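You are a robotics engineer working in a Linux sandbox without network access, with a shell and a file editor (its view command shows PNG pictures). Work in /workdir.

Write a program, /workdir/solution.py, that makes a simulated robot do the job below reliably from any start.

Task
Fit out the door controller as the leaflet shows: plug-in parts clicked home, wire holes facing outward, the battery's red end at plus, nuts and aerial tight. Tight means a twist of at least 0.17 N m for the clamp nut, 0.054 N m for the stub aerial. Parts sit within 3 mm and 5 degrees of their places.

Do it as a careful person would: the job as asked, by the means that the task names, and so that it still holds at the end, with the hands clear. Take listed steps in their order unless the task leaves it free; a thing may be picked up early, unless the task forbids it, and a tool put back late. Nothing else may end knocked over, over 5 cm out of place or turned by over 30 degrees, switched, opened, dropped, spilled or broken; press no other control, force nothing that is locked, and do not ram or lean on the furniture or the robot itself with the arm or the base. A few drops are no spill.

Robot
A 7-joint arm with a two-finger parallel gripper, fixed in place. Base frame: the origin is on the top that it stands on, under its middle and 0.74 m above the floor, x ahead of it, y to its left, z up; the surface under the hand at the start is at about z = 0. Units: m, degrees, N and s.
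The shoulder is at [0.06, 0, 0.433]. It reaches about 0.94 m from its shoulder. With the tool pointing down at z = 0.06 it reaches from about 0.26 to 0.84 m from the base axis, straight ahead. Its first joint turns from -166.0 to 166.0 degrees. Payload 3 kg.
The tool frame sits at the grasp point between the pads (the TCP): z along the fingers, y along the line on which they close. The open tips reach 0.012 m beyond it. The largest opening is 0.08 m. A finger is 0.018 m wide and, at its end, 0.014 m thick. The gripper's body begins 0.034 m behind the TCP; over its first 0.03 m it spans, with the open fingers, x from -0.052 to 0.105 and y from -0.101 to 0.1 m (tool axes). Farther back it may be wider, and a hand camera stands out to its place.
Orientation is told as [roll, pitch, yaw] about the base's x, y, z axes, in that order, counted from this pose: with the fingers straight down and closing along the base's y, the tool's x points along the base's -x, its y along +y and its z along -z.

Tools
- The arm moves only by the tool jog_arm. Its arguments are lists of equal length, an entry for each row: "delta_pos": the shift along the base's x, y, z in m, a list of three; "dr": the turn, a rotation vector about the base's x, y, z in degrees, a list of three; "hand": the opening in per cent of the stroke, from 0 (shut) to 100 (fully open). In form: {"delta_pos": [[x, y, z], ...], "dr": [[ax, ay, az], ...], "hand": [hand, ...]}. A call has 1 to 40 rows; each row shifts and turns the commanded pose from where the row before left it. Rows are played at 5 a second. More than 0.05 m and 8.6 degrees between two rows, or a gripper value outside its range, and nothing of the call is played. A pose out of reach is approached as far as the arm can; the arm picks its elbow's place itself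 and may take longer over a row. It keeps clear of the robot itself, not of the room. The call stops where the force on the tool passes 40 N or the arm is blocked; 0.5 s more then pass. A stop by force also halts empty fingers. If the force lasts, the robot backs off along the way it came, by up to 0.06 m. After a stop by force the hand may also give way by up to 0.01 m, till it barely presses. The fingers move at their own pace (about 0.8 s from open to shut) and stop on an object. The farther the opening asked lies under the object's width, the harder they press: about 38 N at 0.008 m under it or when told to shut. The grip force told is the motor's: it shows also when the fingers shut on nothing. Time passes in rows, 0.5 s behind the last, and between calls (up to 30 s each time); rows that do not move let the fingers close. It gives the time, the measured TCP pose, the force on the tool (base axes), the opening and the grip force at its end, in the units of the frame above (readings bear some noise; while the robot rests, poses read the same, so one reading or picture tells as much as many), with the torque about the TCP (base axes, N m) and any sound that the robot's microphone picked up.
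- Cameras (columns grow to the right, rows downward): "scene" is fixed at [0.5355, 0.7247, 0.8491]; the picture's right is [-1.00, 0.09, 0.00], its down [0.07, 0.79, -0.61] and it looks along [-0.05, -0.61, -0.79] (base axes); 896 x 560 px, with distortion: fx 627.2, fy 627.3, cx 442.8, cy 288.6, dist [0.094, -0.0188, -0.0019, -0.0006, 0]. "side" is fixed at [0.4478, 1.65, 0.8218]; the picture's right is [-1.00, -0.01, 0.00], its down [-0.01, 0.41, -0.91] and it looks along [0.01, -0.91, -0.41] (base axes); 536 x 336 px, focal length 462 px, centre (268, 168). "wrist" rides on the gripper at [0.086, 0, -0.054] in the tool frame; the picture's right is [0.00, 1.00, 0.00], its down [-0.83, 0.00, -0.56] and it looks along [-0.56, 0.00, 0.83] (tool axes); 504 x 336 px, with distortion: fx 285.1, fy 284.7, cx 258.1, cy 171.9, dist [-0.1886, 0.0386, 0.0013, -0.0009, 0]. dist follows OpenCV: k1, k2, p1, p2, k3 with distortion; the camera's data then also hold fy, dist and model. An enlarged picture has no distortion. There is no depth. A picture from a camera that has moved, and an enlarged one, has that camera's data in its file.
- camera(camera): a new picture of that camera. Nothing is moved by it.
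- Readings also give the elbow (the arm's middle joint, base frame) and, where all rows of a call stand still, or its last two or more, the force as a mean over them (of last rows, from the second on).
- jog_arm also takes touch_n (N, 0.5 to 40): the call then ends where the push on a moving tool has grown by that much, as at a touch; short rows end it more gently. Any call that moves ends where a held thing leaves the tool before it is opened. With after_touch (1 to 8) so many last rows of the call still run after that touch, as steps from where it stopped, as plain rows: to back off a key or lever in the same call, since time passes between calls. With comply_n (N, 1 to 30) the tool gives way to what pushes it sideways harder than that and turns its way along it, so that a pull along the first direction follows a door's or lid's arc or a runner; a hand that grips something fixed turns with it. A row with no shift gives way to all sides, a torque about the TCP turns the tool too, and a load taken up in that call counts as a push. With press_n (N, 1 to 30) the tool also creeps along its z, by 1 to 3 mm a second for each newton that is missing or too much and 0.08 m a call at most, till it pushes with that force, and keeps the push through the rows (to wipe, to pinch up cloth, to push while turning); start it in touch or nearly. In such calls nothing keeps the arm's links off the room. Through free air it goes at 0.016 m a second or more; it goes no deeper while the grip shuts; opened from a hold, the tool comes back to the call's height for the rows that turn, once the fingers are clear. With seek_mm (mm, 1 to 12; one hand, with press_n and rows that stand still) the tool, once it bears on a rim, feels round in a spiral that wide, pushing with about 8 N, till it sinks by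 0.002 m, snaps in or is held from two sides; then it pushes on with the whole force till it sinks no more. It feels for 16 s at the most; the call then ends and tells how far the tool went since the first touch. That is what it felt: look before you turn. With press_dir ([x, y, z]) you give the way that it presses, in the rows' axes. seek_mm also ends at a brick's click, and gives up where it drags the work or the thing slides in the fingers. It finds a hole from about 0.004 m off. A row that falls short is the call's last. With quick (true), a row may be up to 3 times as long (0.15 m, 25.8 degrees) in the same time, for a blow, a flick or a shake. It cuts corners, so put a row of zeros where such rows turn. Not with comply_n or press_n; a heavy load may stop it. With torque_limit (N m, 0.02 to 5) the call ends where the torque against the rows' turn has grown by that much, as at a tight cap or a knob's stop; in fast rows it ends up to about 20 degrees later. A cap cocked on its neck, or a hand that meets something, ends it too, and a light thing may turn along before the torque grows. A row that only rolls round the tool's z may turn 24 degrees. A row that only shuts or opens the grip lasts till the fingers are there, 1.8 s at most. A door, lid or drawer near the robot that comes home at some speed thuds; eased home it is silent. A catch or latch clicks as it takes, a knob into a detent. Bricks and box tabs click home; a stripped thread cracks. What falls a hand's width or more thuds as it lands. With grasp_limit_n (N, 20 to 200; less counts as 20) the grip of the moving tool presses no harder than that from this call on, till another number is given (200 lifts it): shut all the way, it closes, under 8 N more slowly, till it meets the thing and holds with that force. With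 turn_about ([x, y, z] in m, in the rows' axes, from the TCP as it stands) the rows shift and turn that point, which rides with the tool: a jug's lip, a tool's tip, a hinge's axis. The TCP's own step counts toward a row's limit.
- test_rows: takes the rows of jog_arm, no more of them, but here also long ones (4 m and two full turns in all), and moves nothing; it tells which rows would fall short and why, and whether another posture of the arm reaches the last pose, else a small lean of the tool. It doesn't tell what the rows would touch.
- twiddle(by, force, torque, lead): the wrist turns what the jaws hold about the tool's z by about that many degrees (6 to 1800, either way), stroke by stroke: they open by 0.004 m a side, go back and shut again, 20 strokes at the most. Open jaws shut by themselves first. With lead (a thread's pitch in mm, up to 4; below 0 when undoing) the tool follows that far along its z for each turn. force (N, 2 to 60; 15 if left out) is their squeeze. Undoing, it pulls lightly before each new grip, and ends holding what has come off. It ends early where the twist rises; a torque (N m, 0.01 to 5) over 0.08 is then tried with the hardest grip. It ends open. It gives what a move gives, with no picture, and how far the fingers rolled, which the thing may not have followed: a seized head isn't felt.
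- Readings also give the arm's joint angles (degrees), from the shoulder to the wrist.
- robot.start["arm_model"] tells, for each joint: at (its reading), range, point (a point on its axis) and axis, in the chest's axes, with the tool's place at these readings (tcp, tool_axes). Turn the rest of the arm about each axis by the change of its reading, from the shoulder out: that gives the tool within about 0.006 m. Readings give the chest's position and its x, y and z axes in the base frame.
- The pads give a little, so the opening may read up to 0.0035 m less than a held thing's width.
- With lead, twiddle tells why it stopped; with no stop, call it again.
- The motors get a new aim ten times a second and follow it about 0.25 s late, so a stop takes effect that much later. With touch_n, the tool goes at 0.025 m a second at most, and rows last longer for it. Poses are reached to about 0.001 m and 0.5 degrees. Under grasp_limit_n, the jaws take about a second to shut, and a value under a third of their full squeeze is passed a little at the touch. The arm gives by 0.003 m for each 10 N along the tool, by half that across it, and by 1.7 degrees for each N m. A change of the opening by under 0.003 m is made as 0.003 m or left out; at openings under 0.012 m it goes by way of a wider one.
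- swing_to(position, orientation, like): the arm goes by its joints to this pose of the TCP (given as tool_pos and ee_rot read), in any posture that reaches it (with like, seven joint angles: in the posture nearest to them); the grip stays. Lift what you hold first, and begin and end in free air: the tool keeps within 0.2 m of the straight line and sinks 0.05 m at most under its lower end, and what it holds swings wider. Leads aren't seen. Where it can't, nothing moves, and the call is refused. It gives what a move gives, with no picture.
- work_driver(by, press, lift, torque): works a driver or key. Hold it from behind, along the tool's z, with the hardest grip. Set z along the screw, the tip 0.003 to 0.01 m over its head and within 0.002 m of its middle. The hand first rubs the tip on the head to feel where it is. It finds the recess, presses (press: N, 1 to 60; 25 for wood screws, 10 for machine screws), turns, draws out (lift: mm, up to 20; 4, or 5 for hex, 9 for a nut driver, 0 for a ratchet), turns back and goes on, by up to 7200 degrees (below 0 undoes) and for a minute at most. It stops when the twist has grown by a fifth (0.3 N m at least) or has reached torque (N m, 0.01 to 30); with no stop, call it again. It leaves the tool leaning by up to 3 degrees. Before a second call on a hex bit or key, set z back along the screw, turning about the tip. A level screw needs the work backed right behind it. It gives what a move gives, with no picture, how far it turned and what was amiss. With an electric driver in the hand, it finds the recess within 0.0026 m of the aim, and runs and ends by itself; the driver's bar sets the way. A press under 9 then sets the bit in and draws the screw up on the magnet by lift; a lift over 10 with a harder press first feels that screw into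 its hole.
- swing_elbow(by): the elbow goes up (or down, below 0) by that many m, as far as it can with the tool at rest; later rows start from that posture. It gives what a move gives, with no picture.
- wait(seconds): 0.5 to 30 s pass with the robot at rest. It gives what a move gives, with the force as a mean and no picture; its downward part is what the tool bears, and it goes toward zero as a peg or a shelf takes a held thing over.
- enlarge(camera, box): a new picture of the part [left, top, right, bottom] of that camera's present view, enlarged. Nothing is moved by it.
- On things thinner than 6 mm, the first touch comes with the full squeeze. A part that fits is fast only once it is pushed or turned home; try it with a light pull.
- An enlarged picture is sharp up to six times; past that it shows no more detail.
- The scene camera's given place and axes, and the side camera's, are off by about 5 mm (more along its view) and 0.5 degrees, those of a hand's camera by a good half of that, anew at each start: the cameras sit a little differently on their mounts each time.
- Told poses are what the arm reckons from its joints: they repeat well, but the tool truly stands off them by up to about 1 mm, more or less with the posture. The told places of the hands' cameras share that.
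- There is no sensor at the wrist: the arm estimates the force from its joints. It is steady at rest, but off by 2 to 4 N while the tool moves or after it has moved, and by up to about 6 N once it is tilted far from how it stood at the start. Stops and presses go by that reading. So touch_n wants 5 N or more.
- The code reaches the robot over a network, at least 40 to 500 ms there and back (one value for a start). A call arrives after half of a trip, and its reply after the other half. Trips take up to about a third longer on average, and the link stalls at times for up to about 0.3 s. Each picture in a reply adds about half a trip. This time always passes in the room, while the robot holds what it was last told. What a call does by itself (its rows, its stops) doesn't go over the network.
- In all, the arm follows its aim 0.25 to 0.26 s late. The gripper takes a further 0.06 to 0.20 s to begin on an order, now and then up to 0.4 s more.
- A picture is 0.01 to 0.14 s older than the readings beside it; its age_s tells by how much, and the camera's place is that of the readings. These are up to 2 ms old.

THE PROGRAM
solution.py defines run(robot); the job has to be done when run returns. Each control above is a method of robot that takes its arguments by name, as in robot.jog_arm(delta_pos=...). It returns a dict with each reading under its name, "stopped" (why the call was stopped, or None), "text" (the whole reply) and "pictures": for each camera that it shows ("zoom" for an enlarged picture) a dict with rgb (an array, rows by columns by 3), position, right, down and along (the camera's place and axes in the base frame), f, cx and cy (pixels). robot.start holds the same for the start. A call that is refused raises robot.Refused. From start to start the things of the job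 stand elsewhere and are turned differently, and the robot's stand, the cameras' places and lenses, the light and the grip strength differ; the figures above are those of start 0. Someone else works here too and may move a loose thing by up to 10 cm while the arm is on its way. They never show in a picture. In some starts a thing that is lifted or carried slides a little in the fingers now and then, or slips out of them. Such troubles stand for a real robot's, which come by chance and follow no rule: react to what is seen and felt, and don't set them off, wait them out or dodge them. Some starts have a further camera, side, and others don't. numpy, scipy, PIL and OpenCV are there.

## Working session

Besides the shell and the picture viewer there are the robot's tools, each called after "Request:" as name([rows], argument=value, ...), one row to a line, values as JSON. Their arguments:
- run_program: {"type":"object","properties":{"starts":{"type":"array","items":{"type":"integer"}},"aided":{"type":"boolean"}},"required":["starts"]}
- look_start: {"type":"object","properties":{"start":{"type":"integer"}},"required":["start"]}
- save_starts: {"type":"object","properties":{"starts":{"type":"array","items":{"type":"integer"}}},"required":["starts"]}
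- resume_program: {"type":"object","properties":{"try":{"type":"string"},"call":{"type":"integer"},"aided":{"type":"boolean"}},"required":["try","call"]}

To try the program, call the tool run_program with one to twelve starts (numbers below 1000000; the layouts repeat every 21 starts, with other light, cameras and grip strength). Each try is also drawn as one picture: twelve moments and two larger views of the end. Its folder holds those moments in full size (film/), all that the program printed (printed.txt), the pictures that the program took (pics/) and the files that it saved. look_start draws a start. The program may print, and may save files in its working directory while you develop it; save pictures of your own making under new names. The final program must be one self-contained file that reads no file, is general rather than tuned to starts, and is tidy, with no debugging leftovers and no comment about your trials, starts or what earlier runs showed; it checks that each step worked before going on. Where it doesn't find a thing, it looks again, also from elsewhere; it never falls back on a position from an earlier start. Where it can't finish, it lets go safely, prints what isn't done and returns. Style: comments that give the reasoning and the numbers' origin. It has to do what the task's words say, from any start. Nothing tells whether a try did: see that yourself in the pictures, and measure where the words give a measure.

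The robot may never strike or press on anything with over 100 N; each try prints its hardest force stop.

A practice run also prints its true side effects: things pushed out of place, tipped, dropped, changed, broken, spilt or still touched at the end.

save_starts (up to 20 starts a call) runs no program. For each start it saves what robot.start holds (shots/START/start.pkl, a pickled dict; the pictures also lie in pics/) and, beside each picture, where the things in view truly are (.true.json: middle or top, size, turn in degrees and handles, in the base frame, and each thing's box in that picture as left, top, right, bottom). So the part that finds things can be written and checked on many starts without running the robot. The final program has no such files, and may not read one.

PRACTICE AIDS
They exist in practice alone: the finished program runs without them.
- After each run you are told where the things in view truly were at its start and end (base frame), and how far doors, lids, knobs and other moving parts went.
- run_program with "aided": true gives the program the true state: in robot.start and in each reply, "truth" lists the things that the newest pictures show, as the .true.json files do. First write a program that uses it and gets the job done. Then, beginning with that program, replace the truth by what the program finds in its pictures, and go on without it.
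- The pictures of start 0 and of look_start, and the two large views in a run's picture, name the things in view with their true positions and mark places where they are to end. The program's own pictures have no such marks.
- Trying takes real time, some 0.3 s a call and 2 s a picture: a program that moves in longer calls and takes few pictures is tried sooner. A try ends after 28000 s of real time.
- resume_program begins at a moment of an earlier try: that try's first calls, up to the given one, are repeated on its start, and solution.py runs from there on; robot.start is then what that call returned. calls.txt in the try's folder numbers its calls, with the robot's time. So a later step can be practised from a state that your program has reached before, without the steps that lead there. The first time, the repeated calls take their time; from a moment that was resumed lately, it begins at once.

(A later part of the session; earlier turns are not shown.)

Request:
run_program(starts=[210,211,212,213,214,215,216,217,218,219], aided=false)

```text
start 210: the program ran to its end; ended at 1908 s after 915 calls; force stops 1, the hardest at 51 N; side effects: none; picture: runs/027_start210/film.png
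truly, at the start (base frame, m): standby battery middle [0.283, -0.078, 0.036], turned -135.0 degrees; battery clamp middle [0.186, 0.16, 0.005], turned 2.0 degrees; orange terminal plug middle [0.669, 0.226, 0.016], turned -78.0 degrees; green terminal plug middle [0.69, 0.351, 0.016], turned -113.0 degrees; blue terminal plug middle [0.765, 0.323, 0.012], turned 133.0 degrees; grey terminal plug middle [0.627, 0.291, 0.016], turned -68.0 degrees; lock relay middle [0.797, 0.263, 0.019], turned -110.0 degrees; lock relay middle [0.798, 0.122, 0.011], turned 14.0 degrees; purple plug-in fuse middle [0.484, 0.356, 0.003], turned -9.0 degrees; red plug-in fuse middle [0.551, 0.323, 0.007], turned -24.0 degrees; speech card middle [0.65, 0.114, 0.024], turned -135.0 degrees; radio module middle [0.231, -0.163, 0.018], turned 27.0 degrees; clamp nut middle [0.277, -0.185, 0.016], turned -47.0 degrees; clamp nut middle [0.249, -0.245, 0.016], turned 133.0 degrees; stub aerial middle [0.304, -0.233, 0.041], turned -135.0 degrees; controller chassis middle [0.449, 0.046, 0.046], turned -135.0 degrees
truly, at the end (base frame, m): standby battery middle [0.385, -0.019, 0.039], turned -135.0 degrees; battery clamp middle [0.385, -0.019, 0.069], turned 44.0 degrees; orange terminal plug middle [0.496, 0.172, 0.032], turned -135.0 degrees; green terminal plug middle [0.466, 0.142, 0.032], turned -135.0 degrees; blue terminal plug middle [0.434, 0.11, 0.032], turned -135.0 degrees; grey terminal plug middle [0.4, 0.076, 0.032], turned -135.0 degrees; lock relay middle [0.524, 0.132, 0.036], turned -135.0 degrees; lock relay middle [0.491, 0.099, 0.036], turned -135.0 degrees; purple plug-in fuse middle [0.457, 0.065, 0.03], turned 45.0 degrees; red plug-in fuse middle [0.43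, 0.038, 0.03], turned 45.0 degrees; speech card middle [0.558, 0.084, 0.036], turned 45.0 degrees; radio module middle [0.514, 0.04, 0.029], turned -135.0 degrees; clamp nut middle [0.36, -0.043, 0.082], turned -23.0 degrees; clamp nut middle [0.41, 0.007, 0.082], turned -67.0 degrees; stub aerial middle [0.473, -0.003, 0.058], turned 40.0 degrees; controller chassis middle [0.449, 0.045, 0.046], turned -135.0 degrees
green plug: the part slipped out of the fingers
green plug: the part has given way between the pads
clamp nut: the hand has wandered off, perhaps with the board
All parts are fitted.

start 211: the program ran to its end; ended at 2439 s after 1276 calls; force stops 0; side effects: none; picture: runs/027_start211/film.png
truly, at the start (base frame, m): standby battery middle [0.573, -0.212, 0.036], turned -45.0 degrees; battery clamp middle [0.8, -0.225, 0.013], turned -59.0 degrees; orange terminal plug middle [0.269, 0.141, 0.02], turned -45.0 degrees; green terminal plug middle [0.144, 0.314, 0.008], turned -77.0 degrees; blue terminal plug middle [0.224, 0.224, 0.016], turned -46.0 degrees; grey terminal plug middle [0.189, 0.085, 0.016], turned -97.0 degrees; lock relay middle [0.36, 0.233, 0.019], turned 125.0 degrees; lock relay middle [0.407, 0.197, 0.019], turned 48.0 degrees; purple plug-in fuse middle [0.172, 0.243, 0.012], turned -102.0 degrees; red plug-in fuse middle [0.297, 0.178, 0.011], turned 93.0 degrees; speech card middle [0.381, 0.155, 0.024], turned -45.0 degrees; radio module middle [0.734, -0.263, 0.018], turned 110.0 degrees; clamp nut middle [0.673, -0.232, 0.016], turned -73.0 degrees; clamp nut middle [0.708, -0.332, 0.016], turned 83.0 degrees; stub aerial middle [0.728, -0.191, 0.041], turned -45.0 degrees; controller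 leaflet middle [0.636, 0.166, 0.133], turned -41.0 degrees
truly, at the end (base frame, m): standby battery middle [0.513, -0.11, 0.039], turned -45.0 degrees; battery clamp middle [0.513, -0.11, 0.069], turned 135.0 degrees; orange terminal plug middle [0.323, 0.001, 0.032], turned -45.0 degrees; green terminal plug middle [0.352, -0.028, 0.032], turned -45.0 degrees; blue terminal plug middle [0.384, -0.06, 0.032], turned -45.0 degrees; grey terminal plug middle [0.419, -0.095, 0.032], turned -45.0 degrees; lock relay middle [0.395, -0.003, 0.036], turned -45.0 degrees; lock relay middle [0.363, 0.029, 0.036], turned -45.0 degrees; red plug-in fuse middle [0.456, -0.064, 0.03], turned 135.0 degrees; speech card middle [0.41, 0.064, 0.036], turned 134.0 degrees; radio module middle [0.454, 0.02, 0.029], turned -45.0 degrees; clamp nut middle [0.488, -0.085, 0.082], turned -101.0 degrees; clamp nut middle [0.537, -0.134, 0.082], turned 4.0 degrees; stub aerial middle [0.498, -0.021, 0.058], turned -29.0 degrees; controller leaflet middle [0.636, 0.166, 0.133], turned -41.0 degrees; controller kit board middle [0.463, -0.032, 0.009], turned -45.0 degrees
purple fuse: the jaws missed the part
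green plug: the part slipped out of the fingers
relay: the part has given way between the pads
speech card: the part slipped out of the fingers
clamp nut: the part is not where it was
clamp nut: the part slipped out of the fingers
Not done: purple fuse

start 212: the program ran to its end; ended at 1842 s after 819 calls; force stops 1, the hardest at 42 N; side effects: none; picture: runs/027_start212/film.png
truly, at the start (base frame, m): standby battery middle [0.145, -0.255, 0.036], turned 180.0 degrees; battery clamp middle [-0.029, -0.437, 0.013], turned 120.0 degrees; orange terminal plug middle [0.61, -0.29, 0.02], turned 180.0 degrees; green terminal plug middle [0.758, -0.204, 0.014], turned 78.0 degrees; blue terminal plug middle [0.691, -0.317, 0.016], turned -108.0 degrees; grey terminal plug middle [0.627, -0.25, 0.017], turned -7.0 degrees; lock relay middle [0.736, -0.268, 0.019], turned -36.0 degrees; lock relay middle [0.648, -0.327, 0.019], turned -177.0 degrees; purple plug-in fuse middle [0.545, -0.419, 0.011], turned -114.0 degrees; red plug-in fuse middle [0.839, -0.29, 0.003], turned -11.0 degrees; speech card middle [0.54, -0.379, 0.024], turned 180.0 degrees; radio module middle [0.095, -0.449, 0.015], turned -95.0 degrees; clamp nut middle [0.014, -0.272, 0.016], turned 148.0 degrees; clamp nut middle [-0.011, -0.33, 0.016], turned 131.0 degrees; stub aerial middle [0.05, -0.38, 0.041], turned 180.0 degrees; controller leaflet middle [0.343, -0.565, 0.133], turned -177.0 degrees
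truly, at the end (base frame, m): standby battery middle [0.26, -0.284, 0.04], turned 180.0 degrees; battery clamp middle [0.26, -0.284, 0.069], turned -180.0 degrees; orange terminal plug middle [0.472, -0.229, 0.032], turned 180.0 degrees; green terminal plug middle [0.431, -0.229, 0.032], turned -180.0 degrees; blue terminal plug middle [0.385, -0.229, 0.032], turned 180.0 degrees; grey terminal plug middle [0.336, -0.229, 0.032], turned 180.0 degrees; lock relay middle [0.464, -0.277, 0.036], turned -180.0 degrees; lock relay middle [0.418, -0.277, 0.036], turned 0.0 degrees; purple plug-in fuse middle [0.37, -0.277, 0.03], turned 0.0 degrees; red plug-in fuse middle [0.332, -0.277, 0.03], turned 0.0 degrees; speech card middle [0.455, -0.335, 0.036], turned 0.0 degrees; radio module middle [0.393, -0.335, 0.029], turned 0.0 degrees; clamp nut middle [0.295, -0.285, 0.082], turned 65.0 degrees; clamp nut middle [0.225, -0.285, 0.082], turned 168.0 degrees; stub aerial middle [0.333, -0.337, 0.058], turned 25.0 degrees; controller chassis middle [0.35, -0.285, 0.046], turned 180.0 degrees
relay: the part has given way between the pads
All parts are fitted.

start 213: the program ran to its end; ended at 1848 s after 897 calls; force stops 1, the hardest at 49 N; side effects: none; picture: runs/027_start213/film.png
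truly, at the start (base frame, m): standby battery middle [0.431, -0.071, 0.036], turned -45.0 degrees; battery clamp middle [0.377, -0.192, 0.005], turned -80.0 degrees; orange terminal plug middle [0.127, 0.283, 0.02], turned -45.0 degrees; green terminal plug middle [-0.006, 0.324, 0.016], turned 97.0 degrees; blue terminal plug middle [0.031, 0.397, 0.012], turned -34.0 degrees; grey terminal plug middle [0.069, 0.287, 0.016], turned 146.0 degrees; lock relay middle [0.06, 0.426, 0.016], turned -26.0 degrees; lock relay middle [0.215, 0.392, 0.019], turned 48.0 degrees; purple plug-in fuse middle [-0.034, 0.285, 0.011], turned -162.0 degrees; red plug-in fuse middle [0.454, 0.133, 0.011], turned -89.0 degrees; speech card middle [0.24, 0.296, 0.024], turned -45.0 degrees; radio module middle [0.623, -0.223, 0.01], turned -77.0 degrees; clamp nut middle [0.516, -0.106, 0.016], turned -45.0 degrees; clamp nut middle [0.619, -0.132, 0.016], turned -27.0 degrees; stub aerial middle [0.587, -0.05, 0.041], turned -45.0 degrees; orange t-shirt middle [0.201, 0.6, 0.044], its own corners (two of the hem, then the upper outer ends) [[0.14, 0.528, 0.004], [0.195, 0.621, 0.002], [0.235, 0.453, 0.012], [0.11, 0.594, 0.001]], the middle of its top edge [0.302, 0.656, 0.004], 12% lying open
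truly, at the end (base frame, m): standby battery middle [0.371, 0.033, 0.04], turned -45.0 degrees; battery clamp middle [0.372, 0.032, 0.069], turned 135.0 degrees; orange terminal plug middle [0.181, 0.143, 0.032], turned -45.0 degrees; green terminal plug middle [0.211, 0.114, 0.032], turned -45.0 degrees; blue terminal plug middle [0.243, 0.082, 0.032], turned -45.0 degrees; grey terminal plug middle [0.277, 0.047, 0.032], turned -45.0 degrees; lock relay middle [0.222, 0.172, 0.036], turned -45.0 degrees; lock relay middle [0.254, 0.139, 0.036], turned -45.0 degrees; purple plug-in fuse middle [0.288, 0.104, 0.03], turned -45.0 degrees; red plug-in fuse middle [0.314, 0.078, 0.03], turned -45.0 degrees; speech card middle [0.269, 0.205, 0.036], turned 135.0 degrees; radio module middle [0.312, 0.162, 0.029], turned 135.0 degrees; clamp nut middle [0.396, 0.008, 0.082], turned -144.0 degrees; clamp nut middle [0.346, 0.057, 0.082], turned -58.0 degrees; stub aerial middle [0.356, 0.121, 0.058], turned -155.0 degrees; controller kit board middle [0.322, 0.11, 0.009], turned -45.0 degrees
blue plug: no way for the arm
blue plug: no way for the arm
All parts are fitted.

start 214: the program ran to its end; ended at 1991 s after 940 calls; force stops 1, the hardest at 43 N; side effects: none; picture: runs/027_start214/film.png
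truly, at the start (base frame, m): standby battery middle [0.283, -0.078, 0.036], turned -135.0 degrees; battery clamp middle [0.322, -0.288, 0.013], turned 28.0 degrees; orange terminal plug middle [0.626, 0.209, 0.016], turned -42.0 degrees; green terminal plug middle [0.705, 0.353, 0.016], turned 117.0 degrees; blue terminal plug middle [0.67, 0.292, 0.017], turned -148.0 degrees; grey terminal plug middle [0.616, 0.307, 0.016], turned 122.0 degrees; lock relay middle [0.423, 0.363, 0.011], turned 8.0 degrees; lock relay middle [0.745, 0.307, 0.019], turned 81.0 degrees; purple plug-in fuse middle [0.649, 0.033, 0.011], turned -179.0 degrees; red plug-in fuse middle [0.778, 0.075, 0.003], turned 67.0 degrees; speech card middle [0.65, 0.114, 0.024], turned -135.0 degrees; radio module middle [0.215, -0.342, 0.01], turned -14.0 degrees; clamp nut middle [0.247, -0.163, 0.016], turned -135.0 degrees; clamp nut middle [0.26, -0.255, 0.016], turned -59.0 degrees; stub aerial middle [0.304, -0.233, 0.041], turned -135.0 degrees; controller leaflet middle [0.634, -0.17, 0.133], turned -133.0 degrees
truly, at the end (base frame, m): standby battery middle [0.385, -0.018, 0.04], turned -135.0 degrees; battery clamp middle [0.385, -0.019, 0.069], turned -135.0 degrees; orange terminal plug middle [0.496, 0.172, 0.032], turned -135.0 degrees; green terminal plug middle [0.467, 0.143, 0.032], turned -135.0 degrees; blue terminal plug middle [0.435, 0.111, 0.032], turned -135.0 degrees; grey terminal plug middle [0.4, 0.076, 0.032], turned -135.0 degrees; lock relay middle [0.491, 0.099, 0.036], turned -135.0 degrees; lock relay middle [0.524, 0.132, 0.036], turned 45.0 degrees; purple plug-in fuse middle [0.457, 0.066, 0.03], turned 45.0 degrees; red plug-in fuse middle [0.43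, 0.039, 0.03], turned 45.0 degrees; speech card middle [0.559, 0.084, 0.036], turned -136.0 degrees; radio module middle [0.515, 0.041, 0.029], turned 45.0 degrees; clamp nut middle [0.36, -0.042, 0.082], turned 34.0 degrees; clamp nut middle [0.41, 0.007, 0.082], turned 68.0 degrees; stub aerial middle [0.473, -0.003, 0.058], turned 62.0 degrees; controller chassis middle [0.449, 0.046, 0.046], turned -135.0 degrees
orange plug: the part is not where it was
relay: the part slipped out of the fingers
stub aerial: the part slipped out of the fingers
All parts are fitted.

start 215: the program ran to its end; ended at 2550 s after 1240 calls; force stops 3, the hardest at 40 N; side effects: none; picture: runs/027_start215/film.png
truly, at the start (base frame, m): standby battery middle [0.255, 0.145, 0.036], turned -90.0 degrees; battery clamp middle [0.22, 0.035, 0.013], turned -90.0 degrees; orange terminal plug middle [0.314, 0.611, 0.016], turned -129.0 degrees; green terminal plug middle [0.256, 0.757, 0.013], turned 46.0 degrees; blue terminal plug middle [0.305, 0.655, 0.016], turned -103.0 degrees; grey terminal plug middle [0.191, 0.622, 0.016], turned 101.0 degrees; lock relay middle [0.182, 0.726, 0.019], turned 153.0 degrees; lock relay middle [0.345, 0.719, 0.019], turned 136.0 degrees; purple plug-in fuse middle [0.387, 0.667, 0.011], turned 89.0 degrees; red plug-in fuse middle [0.303, 0.736, 0.011], turned 101.0 degrees; speech card middle [0.379, 0.54, 0.024], turned -90.0 degrees; radio module middle [0.419, 0.126, 0.018], turned -58.0 degrees; clamp nut middle [0.274, 0.068, 0.016], turned 7.0 degrees; clamp nut middle [0.27, -0.012, 0.016], turned -165.0 degrees; stub aerial middle [0.38, 0.05, 0.041], turned -90.0 degrees
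truly, at the end (base frame, m): standby battery middle [0.285, 0.259, 0.04], turned -90.0 degrees; battery clamp middle [0.286, 0.259, 0.069], turned 90.0 degrees; orange terminal plug middle [0.229, 0.472, 0.032], turned -90.0 degrees; green terminal plug middle [0.229, 0.431, 0.032], turned -90.0 degrees; blue terminal plug middle [0.229, 0.385, 0.032], turned -90.0 degrees; grey terminal plug middle [0.229, 0.336, 0.032], turned -90.0 degrees; lock relay middle [0.277, 0.418, 0.036], turned -90.0 degrees; lock relay middle [0.277, 0.464, 0.036], turned -90.0 degrees; purple plug-in fuse middle [0.277, 0.37, 0.03], turned -90.0 degrees; red plug-in fuse middle [0.277, 0.332, 0.03], turned 90.0 degrees; speech card middle [0.335, 0.454, 0.036], turned -90.0 degrees; radio module middle [0.335, 0.392, 0.029], turned 90.0 degrees; clamp nut middle [0.285, 0.295, 0.082], turned -133.0 degrees; clamp nut middle [0.285, 0.225, 0.082], turned -29.0 degrees; stub aerial middle [0.337, 0.332, 0.058], turned 98.0 degrees; controller chassis middle [0.285, 0.35, 0.046], turned -90.0 degrees
purple fuse: the part slipped out of the fingers
relay: the part has given way between the pads
speech card: the hand is held back
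clamp nut: the part is stuck
All parts are fitted.

start 216: the program ran to its end; ended at 1857 s after 899 calls; force stops 0; side effects: none; picture: runs/027_start216/film.png
truly, at the start (base frame, m): standby battery middle [0.255, -0.155, 0.036], turned -90.0 degrees; battery clamp middle [0.373, -0.365, 0.011], turned -147.0 degrees; orange terminal plug middle [0.269, 0.355, 0.016], turned -149.0 degrees; green terminal plug middle [0.163, 0.467, 0.008], turned 177.0 degrees; blue terminal plug middle [0.327, 0.411, 0.016], turned -45.0 degrees; grey terminal plug middle [0.173, 0.335, 0.016], turned 129.0 degrees; lock relay middle [0.448, 0.473, 0.011], turned -49.0 degrees; lock relay middle [0.285, 0.496, 0.011], turned -27.0 degrees; purple plug-in fuse middle [0.431, 0.201, 0.011], turned 91.0 degrees; red plug-in fuse middle [0.214, 0.493, 0.003], turned -15.0 degrees; speech card middle [0.379, 0.24, 0.024], turned -90.0 degrees; radio module middle [0.171, -0.246, 0.018], turned 136.0 degrees; clamp nut middle [0.244, -0.279, 0.016], turned 60.0 degrees; clamp nut middle [0.299, -0.363, 0.011], turned 17.0 degrees; stub aerial middle [0.38, -0.25, 0.041], turned -90.0 degrees; controller chassis middle [0.285, 0.05, 0.046], turned -90.0 degrees
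truly, at the end (base frame, m): standby battery middle [0.284, -0.041, 0.04], turned -90.0 degrees; battery clamp middle [0.284, -0.04, 0.069], turned 90.0 degrees; orange terminal plug middle [0.229, 0.173, 0.032], turned -90.0 degrees; green terminal plug middle [0.229, 0.131, 0.032], turned -90.0 degrees; blue terminal plug middle [0.229, 0.086, 0.032], turned -90.0 degrees; grey terminal plug middle [0.229, 0.037, 0.032], turned -90.0 degrees; lock relay middle [0.277, 0.164, 0.036], turned -91.0 degrees; lock relay middle [0.277, 0.118, 0.036], turned -90.0 degrees; purple plug-in fuse middle [0.277, 0.07, 0.03], turned -90.0 degrees; red plug-in fuse middle [0.277, 0.032, 0.03], turned -90.0 degrees; speech card middle [0.335, 0.155, 0.036], turned 90.0 degrees; radio module middle [0.335, 0.093, 0.029], turned -90.0 degrees; clamp nut middle [0.284, -0.075, 0.082], turned 99.0 degrees; clamp nut middle [0.284, -0.005, 0.082], turned -134.0 degrees; stub aerial middle [0.337, 0.033, 0.058], turned -154.0 degrees; controller chassis middle [0.285, 0.05, 0.046], turned -90.0 degrees
purple fuse: the part slipped out of the fingers
relay: the part slipped out of the fingers
stub aerial: the part slipped out of the fingers
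All parts are fitted.

start 217: the program ran to its end; ended at 2087 s after 912 calls; force stops 0; side effects: none; picture: runs/027_start217/film.png
truly, at the start (base frame, m): standby battery middle [0.071, -0.29, 0.036], turned -135.0 degrees; battery clamp middle [-0.032, -0.343, 0.013], turned -135.0 degrees; orange terminal plug middle [0.428, 0.051, 0.016], turned -115.0 degrees; green terminal plug middle [0.375, 0.258, 0.008], turned 131.0 degrees; blue terminal plug middle [0.457, 0.083, 0.016], turned -37.0 degrees; grey terminal plug middle [0.39, 0.093, 0.018], turned 124.0 degrees; lock relay middle [0.641, 0.103, 0.011], turned -95.0 degrees; lock relay middle [0.391, -0.22, 0.019], turned -24.0 degrees; purple plug-in fuse middle [0.458, -0.189, 0.003], turned -136.0 degrees; red plug-in fuse middle [0.26, -0.327, 0.011], turned -165.0 degrees; speech card middle [0.438, -0.098, 0.024], turned -135.0 degrees; radio module middle [0.216, -0.39, 0.018], turned 180.0 degrees; clamp nut middle [0.049, -0.424, 0.016], turned 117.0 degrees; clamp nut middle [-0.114, -0.441, 0.008], turned 73.0 degrees; stub aerial middle [0.092, -0.445, 0.041], turned -135.0 degrees; controller kit board middle [0.251, -0.18, 0.009], turned -135.0 degrees
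truly, at the end (base frame, m): standby battery middle [0.174, -0.228, 0.04], turned -135.0 degrees; battery clamp middle [0.174, -0.229, 0.069], turned 45.0 degrees; orange terminal plug middle [0.284, -0.039, 0.032], turned -135.0 degrees; green terminal plug middle [0.255, -0.069, 0.032], turned -135.0 degrees; blue terminal plug middle [0.223, -0.101, 0.032], turned -135.0 degrees; grey terminal plug middle [0.188, -0.135, 0.032], turned -135.0 degrees; lock relay middle [0.313, -0.08, 0.036], turned -134.0 degrees; lock relay middle [0.433, 0.233, 0.011], turned 90.0 degrees; purple plug-in fuse middle [0.246, -0.146, 0.03], turned -135.0 degrees; red plug-in fuse middle [0.219, -0.173, 0.03], turned -135.0 degrees; speech card middle [0.347, -0.127, 0.036], turned 45.0 degrees; radio module middle [0.303, -0.171, 0.029], turned 45.0 degrees; clamp nut middle [0.149, -0.254, 0.082], turned 168.0 degrees; clamp nut middle [0.198, -0.204, 0.082], turned -96.0 degrees; stub aerial middle [0.262, -0.214, 0.058], turned 96.0 degrees
blue plug: the part slipped out of the fingers
green plug: the part is not where it was
relay: something is in the way of the part
relay: there is no way to take the part
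relay: there is no way to take the part
relay: there is no way to take the part
relay: there is no way to take the part
relay: there is no way to take the part
relay: there is no way to take the part
Not done: relay

start 218: the program ran to its end; ended at 2180 s after 950 calls; force stops 0; side effects: none; picture: runs/027_start218/film.png
truly, at the start (base frame, m): standby battery middle [0.195, -0.205, 0.036], turned 180.0 degrees; battery clamp middle [0.001, -0.305, 0.013], turned -47.0 degrees; orange terminal plug middle [0.7, -0.245, 0.016], turned 176.0 degrees; green terminal plug middle [0.78, -0.175, 0.016], turned 106.0 degrees; blue terminal plug middle [0.809, -0.275, 0.014], turned 70.0 degrees; grey terminal plug middle [0.66, -0.18, 0.02], turned 180.0 degrees; lock relay middle [0.704, -0.168, 0.019], turned 96.0 degrees; lock relay middle [0.556, -0.365, 0.019], turned 73.0 degrees; purple plug-in fuse middle [0.679, -0.333, 0.019], turned 76.0 degrees; red plug-in fuse middle [0.77, -0.134, 0.011], turned -62.0 degrees; speech card middle [0.59, -0.329, 0.024], turned 180.0 degrees; radio module middle [0.254, -0.025, 0.01], turned 137.0 degrees; clamp nut middle [0.11, -0.24, 0.016], turned 180.0 degrees; clamp nut middle [-0.012, -0.191, 0.011], turned -71.0 degrees; stub aerial middle [0.1, -0.33, 0.041], turned 180.0 degrees; controller chassis middle [0.4, -0.235, 0.046], turned 180.0 degrees
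truly, at the end (base frame, m): standby battery middle [0.31, -0.236, 0.04], turned 180.0 degrees; battery clamp middle [0.31, -0.235, 0.069], turned 0.0 degrees; orange terminal plug middle [0.522, -0.179, 0.032], turned 180.0 degrees; green terminal plug middle [0.481, -0.179, 0.032], turned -180.0 degrees; blue terminal plug middle [0.436, -0.179, 0.032], turned 180.0 degrees; grey terminal plug middle [0.387, -0.179, 0.032], turned 180.0 degrees; lock relay middle [0.514, -0.227, 0.036], turned 180.0 degrees; lock relay middle [0.468, -0.227, 0.036], turned 180.0 degrees; purple plug-in fuse middle [0.42, -0.227, 0.03], turned 180.0 degrees; red plug-in fuse middle [0.382, -0.227, 0.03], turned 0.0 degrees; speech card middle [0.505, -0.285, 0.036], turned 0.0 degrees; radio module middle [0.443, -0.285, 0.029], turned 180.0 degrees; clamp nut middle [0.275, -0.235, 0.082], turned -88.0 degrees; clamp nut middle [0.345, -0.235, 0.082], turned -111.0 degrees; stub aerial middle [0.383, -0.287, 0.058], turned 3.0 degrees; controller chassis middle [0.4, -0.235, 0.046], turned 180.0 degrees
relay: the part slipped out of the fingers
All parts are fitted.

start 219: the program ran to its end; ended at 1927 s after 957 calls; force stops 0; side effects: none; picture: runs/027_start219/film.png
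truly, at the start (base frame, m): standby battery middle [0.255, -0.255, 0.036], turned -90.0 degrees; battery clamp middle [0.105, -0.194, 0.005], turned -35.0 degrees; orange terminal plug middle [0.311, 0.201, 0.016], turned -97.0 degrees; green terminal plug middle [0.178, 0.365, 0.011], turned 151.0 degrees; blue terminal plug middle [0.278, 0.36, 0.012], turned 123.0 degrees; grey terminal plug middle [0.258, 0.248, 0.016], turned -21.0 degrees; lock relay middle [0.352, 0.27, 0.019], turned 38.0 degrees; lock relay middle [0.18, 0.29, 0.019], turned -63.0 degrees; purple plug-in fuse middle [0.182, 0.234, 0.011], turned -17.0 degrees; red plug-in fuse middle [0.257, 0.313, 0.011], turned -99.0 degrees; speech card middle [0.379, 0.14, 0.024], turned -90.0 degrees; radio module middle [0.241, -0.346, 0.018], turned 158.0 degrees; clamp nut middle [0.301, -0.355, 0.016], turned -88.0 degrees; clamp nut middle [0.359, -0.396, 0.016], turned 172.0 degrees; stub aerial middle [0.38, -0.35, 0.041], turned -90.0 degrees; orange t-shirt middle [0.567, 0.383, 0.044], its own corners (two of the hem, then the upper outer ends) [[0.473, 0.375, 0.004], [0.577, 0.402, 0.002], [0.486, 0.254, 0.012], [0.498, 0.442, 0.001]], the middle of its top edge [0.677, 0.351, 0.004], 12% lying open
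truly, at the end (base frame, m): standby battery middle [0.284, -0.14, 0.04], turned -90.0 degrees; battery clamp middle [0.285, -0.14, 0.069], turned -90.0 degrees; orange terminal plug middle [0.229, 0.073, 0.032], turned -90.0 degrees; green terminal plug middle [0.229, 0.032, 0.032], turned -90.0 degrees; blue terminal plug middle [0.229, -0.014, 0.032], turned -90.0 degrees; grey terminal plug middle [0.229, -0.063, 0.032], turned -90.0 degrees; lock relay middle [0.277, 0.065, 0.036], turned -90.0 degrees; lock relay middle [0.277, 0.019, 0.036], turned -90.0 degrees; purple plug-in fuse middle [0.277, -0.029, 0.03], turned -90.0 degrees; red plug-in fuse middle [0.277, -0.067, 0.03], turned -90.0 degrees; speech card middle [0.335, 0.055, 0.036], turned 89.0 degrees; radio module middle [0.335, -0.007, 0.029], turned -90.0 degrees; clamp nut middle [0.285, -0.174, 0.082], turned 89.0 degrees; clamp nut middle [0.285, -0.104, 0.082], turned 104.0 degrees; stub aerial middle [0.337, -0.067, 0.058], turned 166.0 degrees; controller chassis middle [0.285, -0.049, 0.046], turned -90.0 degrees
orange plug: the part is not where it was
relay: the part slipped out of the fingers
All parts are fitted.
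```

```bash
cd /workdir; md5sum solution.py; ls runs/027_start211 runs/027_start217; ls runs/027_start211/pics | wc -l; cat runs/027_start211/printed.txt; head -5 runs/027_start211/calls.txt | cut -c1-300; df -h . | tail -1
```

```text
b2edbd12675201e3ff51514a75cfb335  solution.py
runs/027_start211:
calls.txt
film
film.png
pics
printed.txt
solution.py

runs/027_start217:
calls.txt
film
film.png
pics
printed.txt
solution.py
990
purple fuse: the jaws missed the part
green plug: the part slipped out of the fingers
relay: the part has given way between the pads
speech card: the part slipped out of the fingers
clamp nut: the part is not where it was
clamp nut: the part slipped out of the fingers
Not done: purple fuse
1 1.2 s jog_arm
2 3.0 s swing_to
3 3.1 s enlarge
4 4.9 s swing_to
5 5.1 s enlarge
/dev/vda        252G   20G   62G  25% /
```

View /workdir/runs/027_start211/film.png

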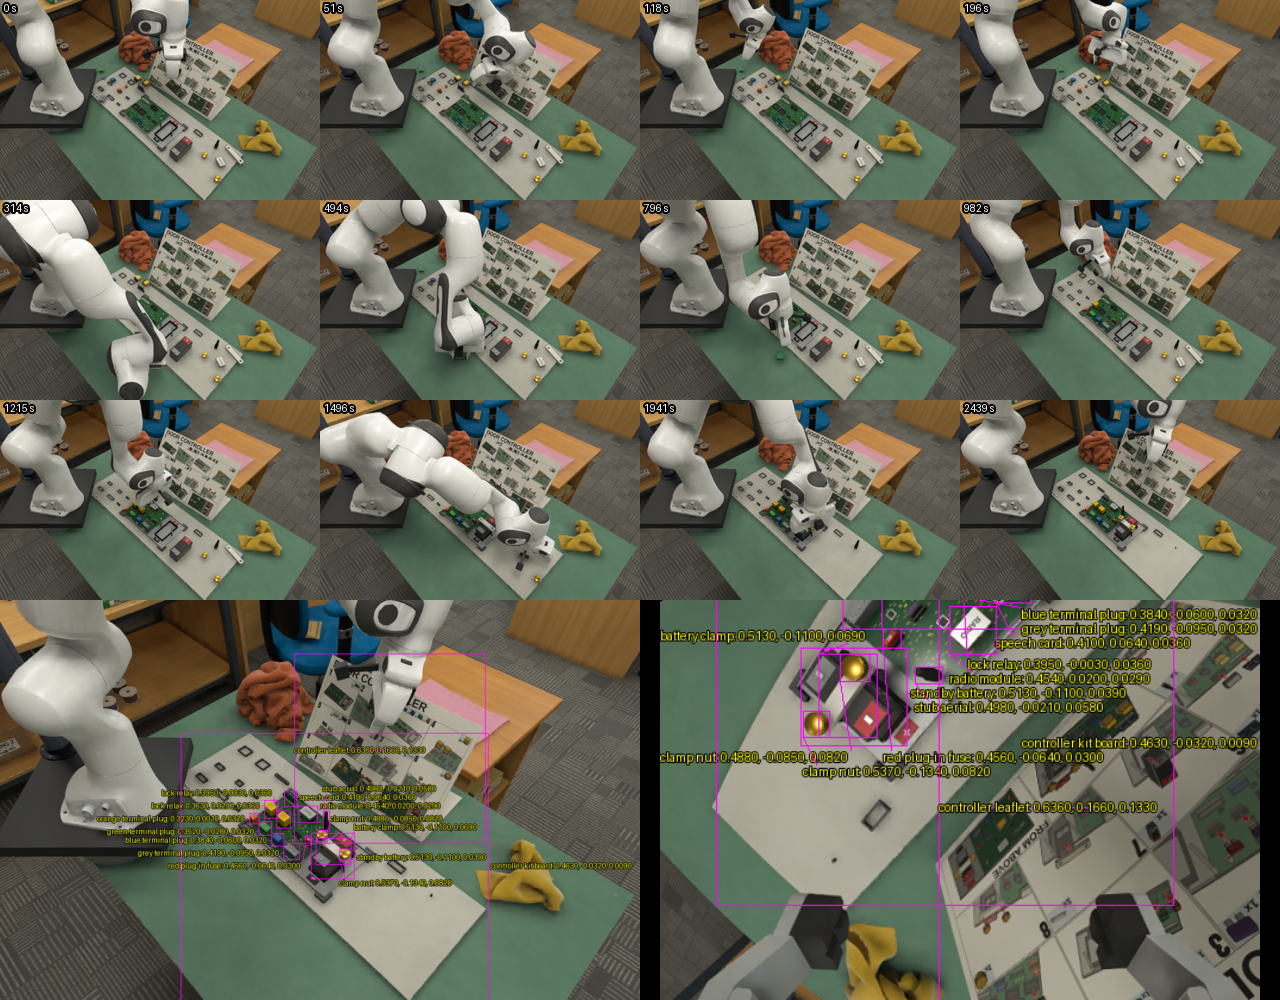

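View /workdir/runs/027_start217/film.png

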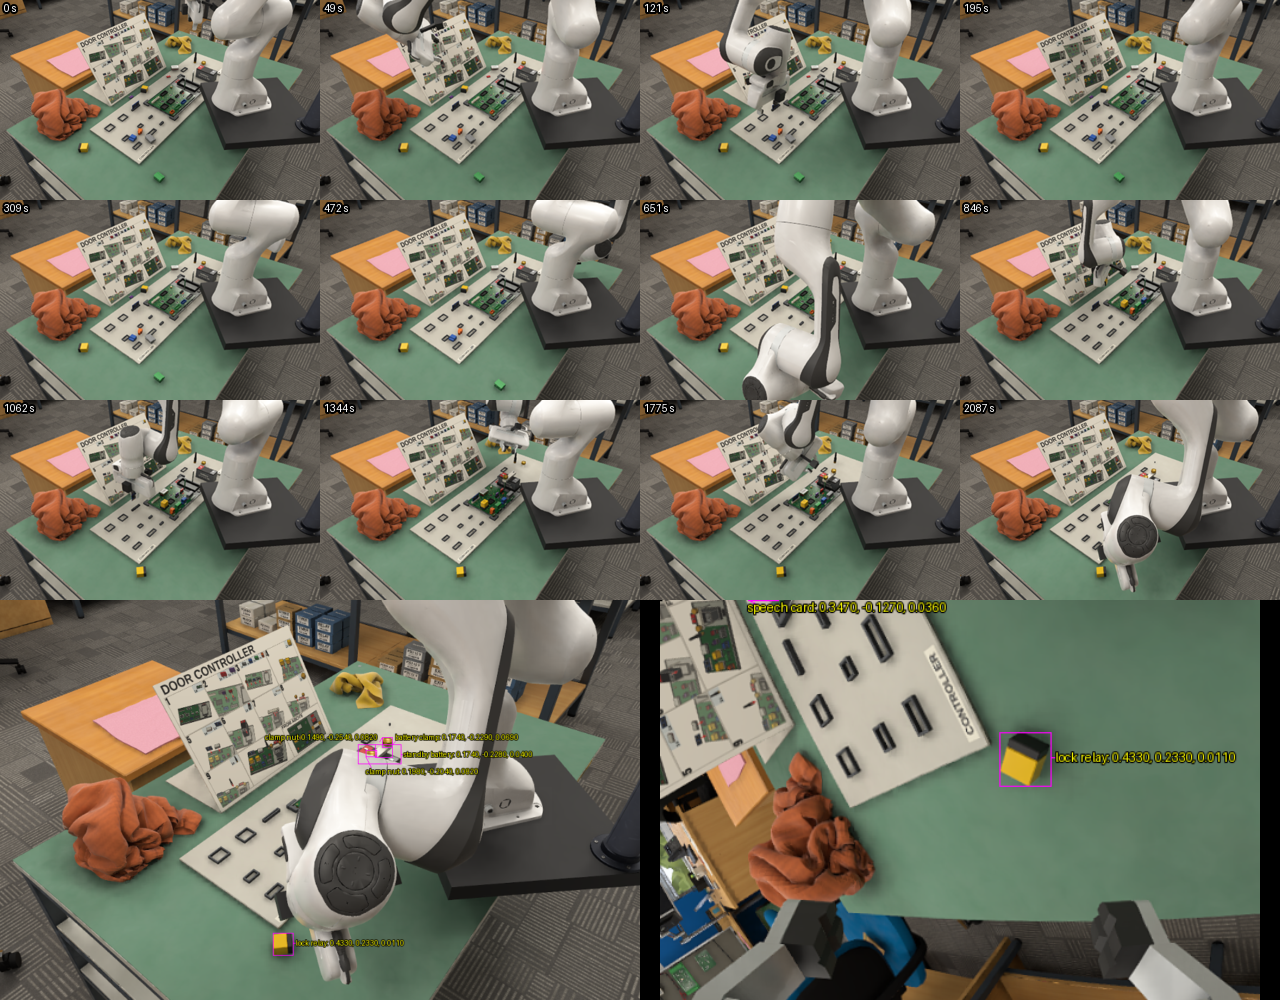

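```bash
cd /workdir; ls -l --time-style=full-iso runs/027_start21*/film.png | awk '{print $7,$9}'; cat src/j_bench.py
```

```text
00:00:00.000000000 runs/027_start210/film.png
00:00:00.000000000 runs/027_start211/film.png
00:00:00.000000000 runs/027_start212/film.png
00:00:00.000000000 runs/027_start213/film.png
00:00:00.000000000 runs/027_start214/film.png
00:00:00.000000000 runs/027_start215/film.png
00:00:00.000000000 runs/027_start216/film.png
00:00:00.000000000 runs/027_start217/film.png
00:00:00.000000000 runs/027_start218/film.png
00:00:00.000000000 runs/027_start219/film.png


# ---------------------------------------------------------------- knowing where everything is

# How far a nut or the aerial has been screwed on.
OFF, LOOSE, SNUG, TIGHT = range(4)


class Part:
    """One part of the job: its seat in the board's frame, and its pose T if that is known, else the place to look first."""

    def __init__(self, kind, seat, entry):
        self.kind, self.seat, self.entry = kind, pose(np.array(seat) * MM), entry * MM
        self.T, self.last, self.screwed, self.fitted = None, None, OFF, False

    def lose(self, point):
        self.T, self.last = None, point

    @property
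    def middle(self):
        return apply(self.T, self.kind.shape.middle)


class Bench:
    """Finds the board, trues the camera on the chassis, and keeps track of the parts."""

    # Free moves keep 20 mm over this height, and so pass over any small part, wherever it may have been moved to.
    LID = 0.028

    def __init__(self, arm):
        self.arm, self.parts = arm, [Part(*step) for step in STEPS]
        self.board, wide = find_board(arm)
        self.leaflet, self.white = find_leaflet(wide, self.board), whiteness(wide, self.board)
        self.bare = Room(arm.joints, self.board[:3, 3], self.fixed())
        self.table, self.heap = table_and_clutter(wide, self.white, self.board, self.bare)
        views = self.survey(self.bare.with_things((), 0.16))
        self.map_clutter(wide + views)
        self.true_up()
        for view in wide + views:
            view.T = view.told @ arm.correction
        self.leaflet, self.white = find_leaflet(wide + views, self.board), whiteness(views, self.board)
        self.bare = Room(arm.joints, self.board[:3, 3], self.fixed())
        self.map_clutter(wide + views)
        self.glances = self.glance(views)

    def fixed(self):
        return [(BOARD, self.board), (CHASSIS, self.board), (LEAFLET, self.leaflet), (PEDESTAL, pose())]

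    def others(self, but=()):
        return [(part.kind.shape, part.T) for part in self.parts if part.T is not None and part not in but]

    def loose(self, but=()):
        return self.others([part for part in self.parts if part.fitted or part in but])

    def fitted(self):
        return self.others([part for part in self.parts if not part.fitted])

    def ground(self):
        """All that a loose part can have come to lie on."""
        return self.bare.with_things(self.fitted())

    def room(self, but=(), lid=0.0):
        return self.cluttered.with_things(self.others(but), lid)

    def transit(self, but=()):
        """The room for free moves; while a tall part is missing, it may stand anywhere."""
        tall = [BOARD_TOP * MM + part.kind.shape.size[2] for part in self.parts if part.T is None and part not in but]
        return self.room(but, max([self.LID] + tall))

    def on_plan(self, plan, points):
        """The values of a plan at points of the table."""
        cell = ((apply(inv(self.board), points) - CELLS[0, 0])[..., :2] / CELL).round().astype(int)
        return plan[cell[..., 1].clip(0, plan.shape[0] - 1), cell[..., 0].clip(0, plan.shape[1] - 1)]

    def map_clutter(self, views):
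        self.table, self.heap = table_and_clutter(views, self.white, self.board, self.bare)
        self.furnish()

    def furnish(self):
        heap = self.on_plan(heaped(self.heap) * ndimage.binary_dilation(self.table, disc(0.06)), self.bare.spots(2))
        self.cluttered = self.bare.with_things(())
        self.cluttered.heights[:] = np.maximum(self.bare.heights, np.kron(heap / Room.UNIT, np.ones((2, 2))))

    def glance(self, views):
        things, ground = self.fixed() + self.fitted(), self.ground()
        return [Glance(view, self.white, self.board, things, ground) for view in views]

    def survey(self, room, shift=0.0):
        """Pictures of the table, taken until the part of it round the board has been seen about twice."""
        grid = apply(self.board, CELLS)
        wanted = (np.abs(CELLS[..., 0]) < 0.52) & (np.abs(CELLS[..., 1] + 0.02) < 0.27) & (self.heap == 0) & (self.bare.height(grid, 8) < 0.016)
        need, views = 1.0 * wanted, []
        for _ in range(9):
            pull = cv2.GaussianBlur(need, (0, 0), 0.07 / CELL) * wanted
            if pull.max() < 0.06:
                break
            target = grid.reshape(-1, 3)[pull.argmax()] + shift * self.board[:3, 0]
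            if self.arm.look_at(room, target, 0.4, steepest=20) or self.arm.look_at(room, target, 0.4):
                views += self.arm.quarters()
                need = np.maximum(need - np.minimum(np.max([sight(view, grid, self.bare) for view in views[-4:]], 0), 0.7), 0)
            need *= 1 - 0.6 * (np.linalg.norm(grid - target, axis=-1) < 0.1)
        return views

    def true_up(self):
        """Looks at the chassis from all round, which gives its pose and the camera's to some tenths of a mm."""
        arm, room, stations = self.arm, self.transit(), []
        middle = apply(self.board, [-0.02, 0, 0.02])

        def note():
            stations.append((arm.q, [arm.photo(apply(self.board, [x, 0, 0.02]), 0.06) for x in (-0.085, 0.01, 0.095)]))

        for _ in range(7):
            earlier = [Z] + [views[0].eye - middle for _, views in stations[-4:]]
            if (arm.look_at(room, middle, 0.24, earlier, 30, rolls=[views[0].T[:3, 0] for _, views in stations[-1:]])
                    or arm.look_at(room, middle, 0.24, earlier[-1:], 18)):
                note()
        # While only the last joint turns, the arm's own error stays the same, and the camera circles the tool's true axis.
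        found, cost = room.reach(pose(middle + Z * 0.11) @ np.array([pose(R=spin(2, yaw) @ DOWN) for yaw in range(0, 360, 15)]))
        circles = np.where(np.arange(7) < 6, found[np.isfinite(cost), None], np.array([[-165], [-45], [75]]))
        for q in circles[(cost[np.isfinite(cost)] + (room.arm_gap(circles) < 0.01).sum(1)).argmin()] if len(circles) else ():
            if arm.travel(room, arm.joints.chain(q)[0], q):
                note()
        if len(stations) < 3:
            raise Trouble('the chassis cannot be seen from enough sides')
        self.board, arm.correction = calibrate(self.board, stations, arm.correction, arm.joints)

    def check_board(self):
        """Looks whether the board, which lies loose, has been pushed, and if so follows it with all that is on it."""
        arm, old, room = self.arm, self.board, self.transit()
        # The studs, with their nuts 0.09 m high, may now stand anywhere.
        middle, room.lid = apply(old, [0, 0, 0.02]), max(room.lid, 0.09)
        if not (arm.look_at(room, middle, 0.36, steepest=20) or arm.look_at(room, middle, 0.36)):
            return
        view, flat = arm.photo(middle, 0.15), np.diag([0.01, 0.01, MM, 0.001, 0.001, 0.05]) ** 2
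        aboard = [part for part in self.parts if part.T is not None and self.bare.height(part.middle) > 0]

        def settled(guess):
            things = [(part.kind.shape, guess @ inv(old) @ part.T) for part in aboard]
            T = refine(CHASSIS, guess, [view], (2, 2, 1.4, 1.4, 1, 1, 0.7, 0.5), (guess, np.linalg.inv(flat)), things)[0]
            length, shown = agreement(CHASSIS, T, view, 0.5, things)
            return shown / max(length, MM), level(shifted(T, Z * (old - T)[2, 3]))

        guess = match_board([view], old, 1.5 * MM, (0.15, 0.09), 0.11, np.arange(-12, 12.1, 0.5))[0]
        (near, here), (far, there) = settled(old), settled(guess)
        share, new = (far, there) if far > near + 0.1 else (near, here)
        # The arm's own error alone makes up to 1.5 mm at the chassis' corners.
        if share > 0.2 and np.linalg.norm(apply(new, CHASSIS.corners) - apply(old, CHASSIS.corners), axis=1).max() > 0.0025:
            for part in aboard:
                part.T = new @ inv(old) @ part.T
            self.table, self.heap = (self.on_plan(plan, apply(new, CELLS)) for plan in (self.table, self.heap))
            self.board = new
            self.bare = Room(arm.joints, new[:3, 3], self.fixed())
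            self.furnish()

    def as_seen(self, T, shape, views, blockers):
        """A pose on the board or the chassis, moved to where views from the arm's present posture show that shape."""
        # What the arm reckons of its pose is off by up to 1 mm, differently in each posture.
        prior = self.board, belief(0.7, 0.15, 0.15)
        return refine(shape, self.board, views, (1.2, 1, 0.8, 0.6, 0.4, 0.3, 0.3, 0.25), prior, blockers)[0] @ inv(self.board) @ T

    def nest(self, part):
        """The pose of the nest that the part stands in, or None."""
        nests = [self.board @ pose(np.array([x, y, BOARD_TOP]) * MM) for kind, x, y, *_ in NESTS if kind is part.kind]
        return next((T for T in nests if apart(T, part.T)[0] < 0.004 and turned_apart(part.kind, T, part.T) < 12), None)

    def levels(self, point):
        """The heights on which a part near a point may rest: leaning on a socket, 28 mm high, or on top of a fitted part."""
        near = self.ground().height(point + np.array(list(itertools.product(np.arange(-20, 21, 4), np.arange(-20, 21, 4), [0]))) * MM)
        low, high = near.min(), max(near.min(), min(near.max(), 0.028))
        tops, counts = np.unique(near[(near > 0.03) & (near < TALLEST)].round(3), return_counts=True)
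        return np.r_[np.linspace(low, high, int(np.ceil((high - low) / 0.005)) + 1), tops[counts > 6]]

    def resting(self, part, point):
        """About where a part's middle is if it lies under or over a point."""
        height = self.ground().height(point, 2)
        return np.r_[point[:2], (height if 0.03 < height < TALLEST else min(self.levels(point).mean(), 0.024)) + part.kind.shape.size.min() / 2]

    def study(self, part, point, reach, rivals=(), seat=None):
        """Looks at a place from two to four sides. Tells whether the part is there, and then notes how it lies.

        rivals are other kinds of part that might be taken for it. With a seat, it is looked for standing in that.
        """
        arm, kind, room, views = self.arm, part.kind, self.transit([part]), []
        things, part.T = self.fixed() + self.others([part]), None
        # The part itself may be standing on end.
        room.lid = max(room.lid, point[2] + kind.shape.size.max() / 2 - 0.02)

        def guesses(sort):
            if seat is None:
                return lying_near(sort, point, self.levels(point), reach)
            return [seat], np.outer(np.arange(0, part.entry, 1.5 * MM), Z)

        # Pale paint looks much like the board.
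        least_paint = -0.15 if kind.pale or kind is CARD else 0.25
        for count in (2, 3, 4):
            while len(views) < count:
                earlier = [view.eye - point for view in views]
                if not (arm.look_at(room, point, 0.22, earlier, 40) or arm.look_at(room, point, 0.25, earlier, 12)):
                    break
                views.append(arm.photo(point, 1.3 * kind.shape.radius + reach))
            if not views:
                return False
            T, score, lead, (edges, paint) = interpret(kind, views, self.white, things, *guesses(kind))
            # A part shows half or more of its edges. Glare or a mirrored colour can spoil its paint, which more edges make up for.
            # One that has fallen may lie in deep shade, where clear paint has to make up for some edges.
            margin = edges - 0.42 + min((paint - least_paint) / 3 - 0.02, 0) + 0.06 * (part.last is not None and paint > 0.5)
            if margin > 0.08 and lead > 20 * len(views) or len(views) < count or margin < -0.12:
                break
            point = apply(T, kind.shape.middle)
        if margin > 0 and all(interpret(rival, views, self.white, things, *guesses(rival))[1] < score for rival in rivals):
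            part.T = T
        return part.T is not None

    def off_seat(self, part):
        """How far a part is beside its seat and above it (m), and turned from it (degrees)."""
        seat = self.board @ part.seat
        offset = part.middle - apply(seat, part.kind.shape.middle)
        angle = np.degrees(np.arccos(min(part.T[2, 2], 1))) if part.kind.same is ALL_ROUND else turned_apart(part.kind, part.T, seat)
        return np.hypot(*offset[:2]), offset[2], angle

    def likely(self, part):
        """Where a part can lie. Past the table's rim the floor shows, the leaflet is steep, and rims of cloth look like many things."""
        height = self.bare.height(apply(self.board, CELLS))
        possible = ndimage.binary_erosion(self.table, disc(0.04)) & (self.heap < 0.02) & (ndimage.minimum_filter(height, 5) < 0.03)
        # Glare on the circuit board looks like pale paint, and a part that has not been handled is hardly there.
        doubt = np.where((height > 0.019) & (part.last is None), 0.2, 1)
        return possible * doubt * np.where(ndimage.binary_dilation(self.heap > 0, disc(0.03)), 0.5, 1)

    def search(self, part, glances, tries):
        """Studies the places in the glances that look most like the part."""
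        grid = apply(self.board, CELLS)
        plan = trace(part.kind, glances, self.loose([part]), self.likely(part))
        # A nest hides the outline of a pale part that stands in it, so there any sign counts double.
        for kind, x, y, *_ in NESTS:
            plan *= 1 + (kind is part.kind) * (np.hypot(CELLS[..., 0] - x * MM, CELLS[..., 1] - y * MM) < 0.01)
        alike = {RED_FUSE, PURPLE_FUSE} if part.kind in (RED_FUSE, PURPLE_FUSE) else {GREY_PLUG, RADIO, CLAMP} if part.kind.pale else set()
        rivals = alike & {other.kind for other in self.parts if not other.fitted} - {part.kind}
        for _ in range(tries):
            if plan.max() < 0.03:
                break
            point = self.resting(part, grid.reshape(-1, 3)[plan.argmax()])
            if self.study(part, point, 0.015 if part.kind is not AERIAL else 0.027, rivals):
                return True
            plan *= np.linalg.norm((grid - point)[..., :2], axis=-1) > 0.012 + 0.4 * part.kind.shape.radius
        return False

    def take_stock(self):
        """Finds the parts, the gaudy and the big ones first: each one found makes the others easier to tell."""
        order = [BLUE_PLUG, GREEN_PLUG, PURPLE_FUSE, RELAY, ORANGE_PLUG, BATTERY, RED_FUSE, NUT, CARD, CLAMP, RADIO, AERIAL, GREY_PLUG]
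        for tries in (2, 5):
            for part in sorted(self.parts, key=lambda part: order.index(part.kind)):
                if part.T is None:
                    self.search(part, self.glances, tries)

    def look_over(self, point):
        """Glances at the table round a point, from above."""
        self.arm.jaws(STROKE)
        there = self.arm.look_at(self.transit(), point, 0.36, steepest=20) or self.arm.look_at(self.transit(), point, 0.36)
        return self.glance(self.arm.quarters()) if there else []

    def note_cloth(self, point, glances):
        """Maps the cloth round a point anew, after it has been moved."""
        seen = table_and_clutter([glance.view for glance in glances], self.white, self.board, self.bare)[1]
        cloth = np.where(np.linalg.norm(apply(self.board, CELLS) - point, axis=-1) < 0.09, seen, self.heap) > 0
        self.heap = CELL * cv2.distanceTransform(cloth.astype(np.uint8), cv2.DIST_L2, 5)
        self.furnish()

    def find_again(self, part):
        """Finds a part: in its seat if it was last near that, then round its last place, then anywhere on the table."""
        seat = self.board @ part.seat
        middle = apply(seat, part.kind.shape.middle)
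        if part.last is not None:
            if np.linalg.norm((part.last - middle)[:2]) < 0.04 and self.study(part, middle, 0.008, seat=seat):
                return True
            point = self.resting(part, part.last)
            if self.search(part, self.look_over(point), 3) or self.study(part, point, 0.025):
                return True
        return any(self.search(part, self.glance(self.survey(self.transit(), shift)), 6) for shift in (0.0, 0.06))

    def avoid(self, point):
        """Keeps away from a place where the hand met something that is not known."""
        self.cluttered.stamp(box(0, 0, 30, 30, 0, point[2] / MM, 'dark'), pose(point * [1, 1, 0]))

    def open_spots(self, room, near, count=3):
        """Level, bare places with much room round them, in easy reach and not far from a point."""
        spots = room.spots(5)
        z = spots[..., 2].astype(np.float32)
        level = ndimage.maximum_filter(z, 13) - ndimage.minimum_filter(z, 13) < MM
        score = room.ease(spots) - 0.06 * np.linalg.norm(spots - near, axis=-1)
        score[~(level & (z < 0.009) & self.on_plan(ndimage.binary_erosion(self.table, disc(0.14)), spots))] = -9
        chosen = []
        for _ in range(count):
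            chosen.append(spots.reshape(-1, 3)[score.argmax()])
            score[np.linalg.norm(spots - chosen[-1], axis=-1) < 0.09] = -9
        return chosen
```

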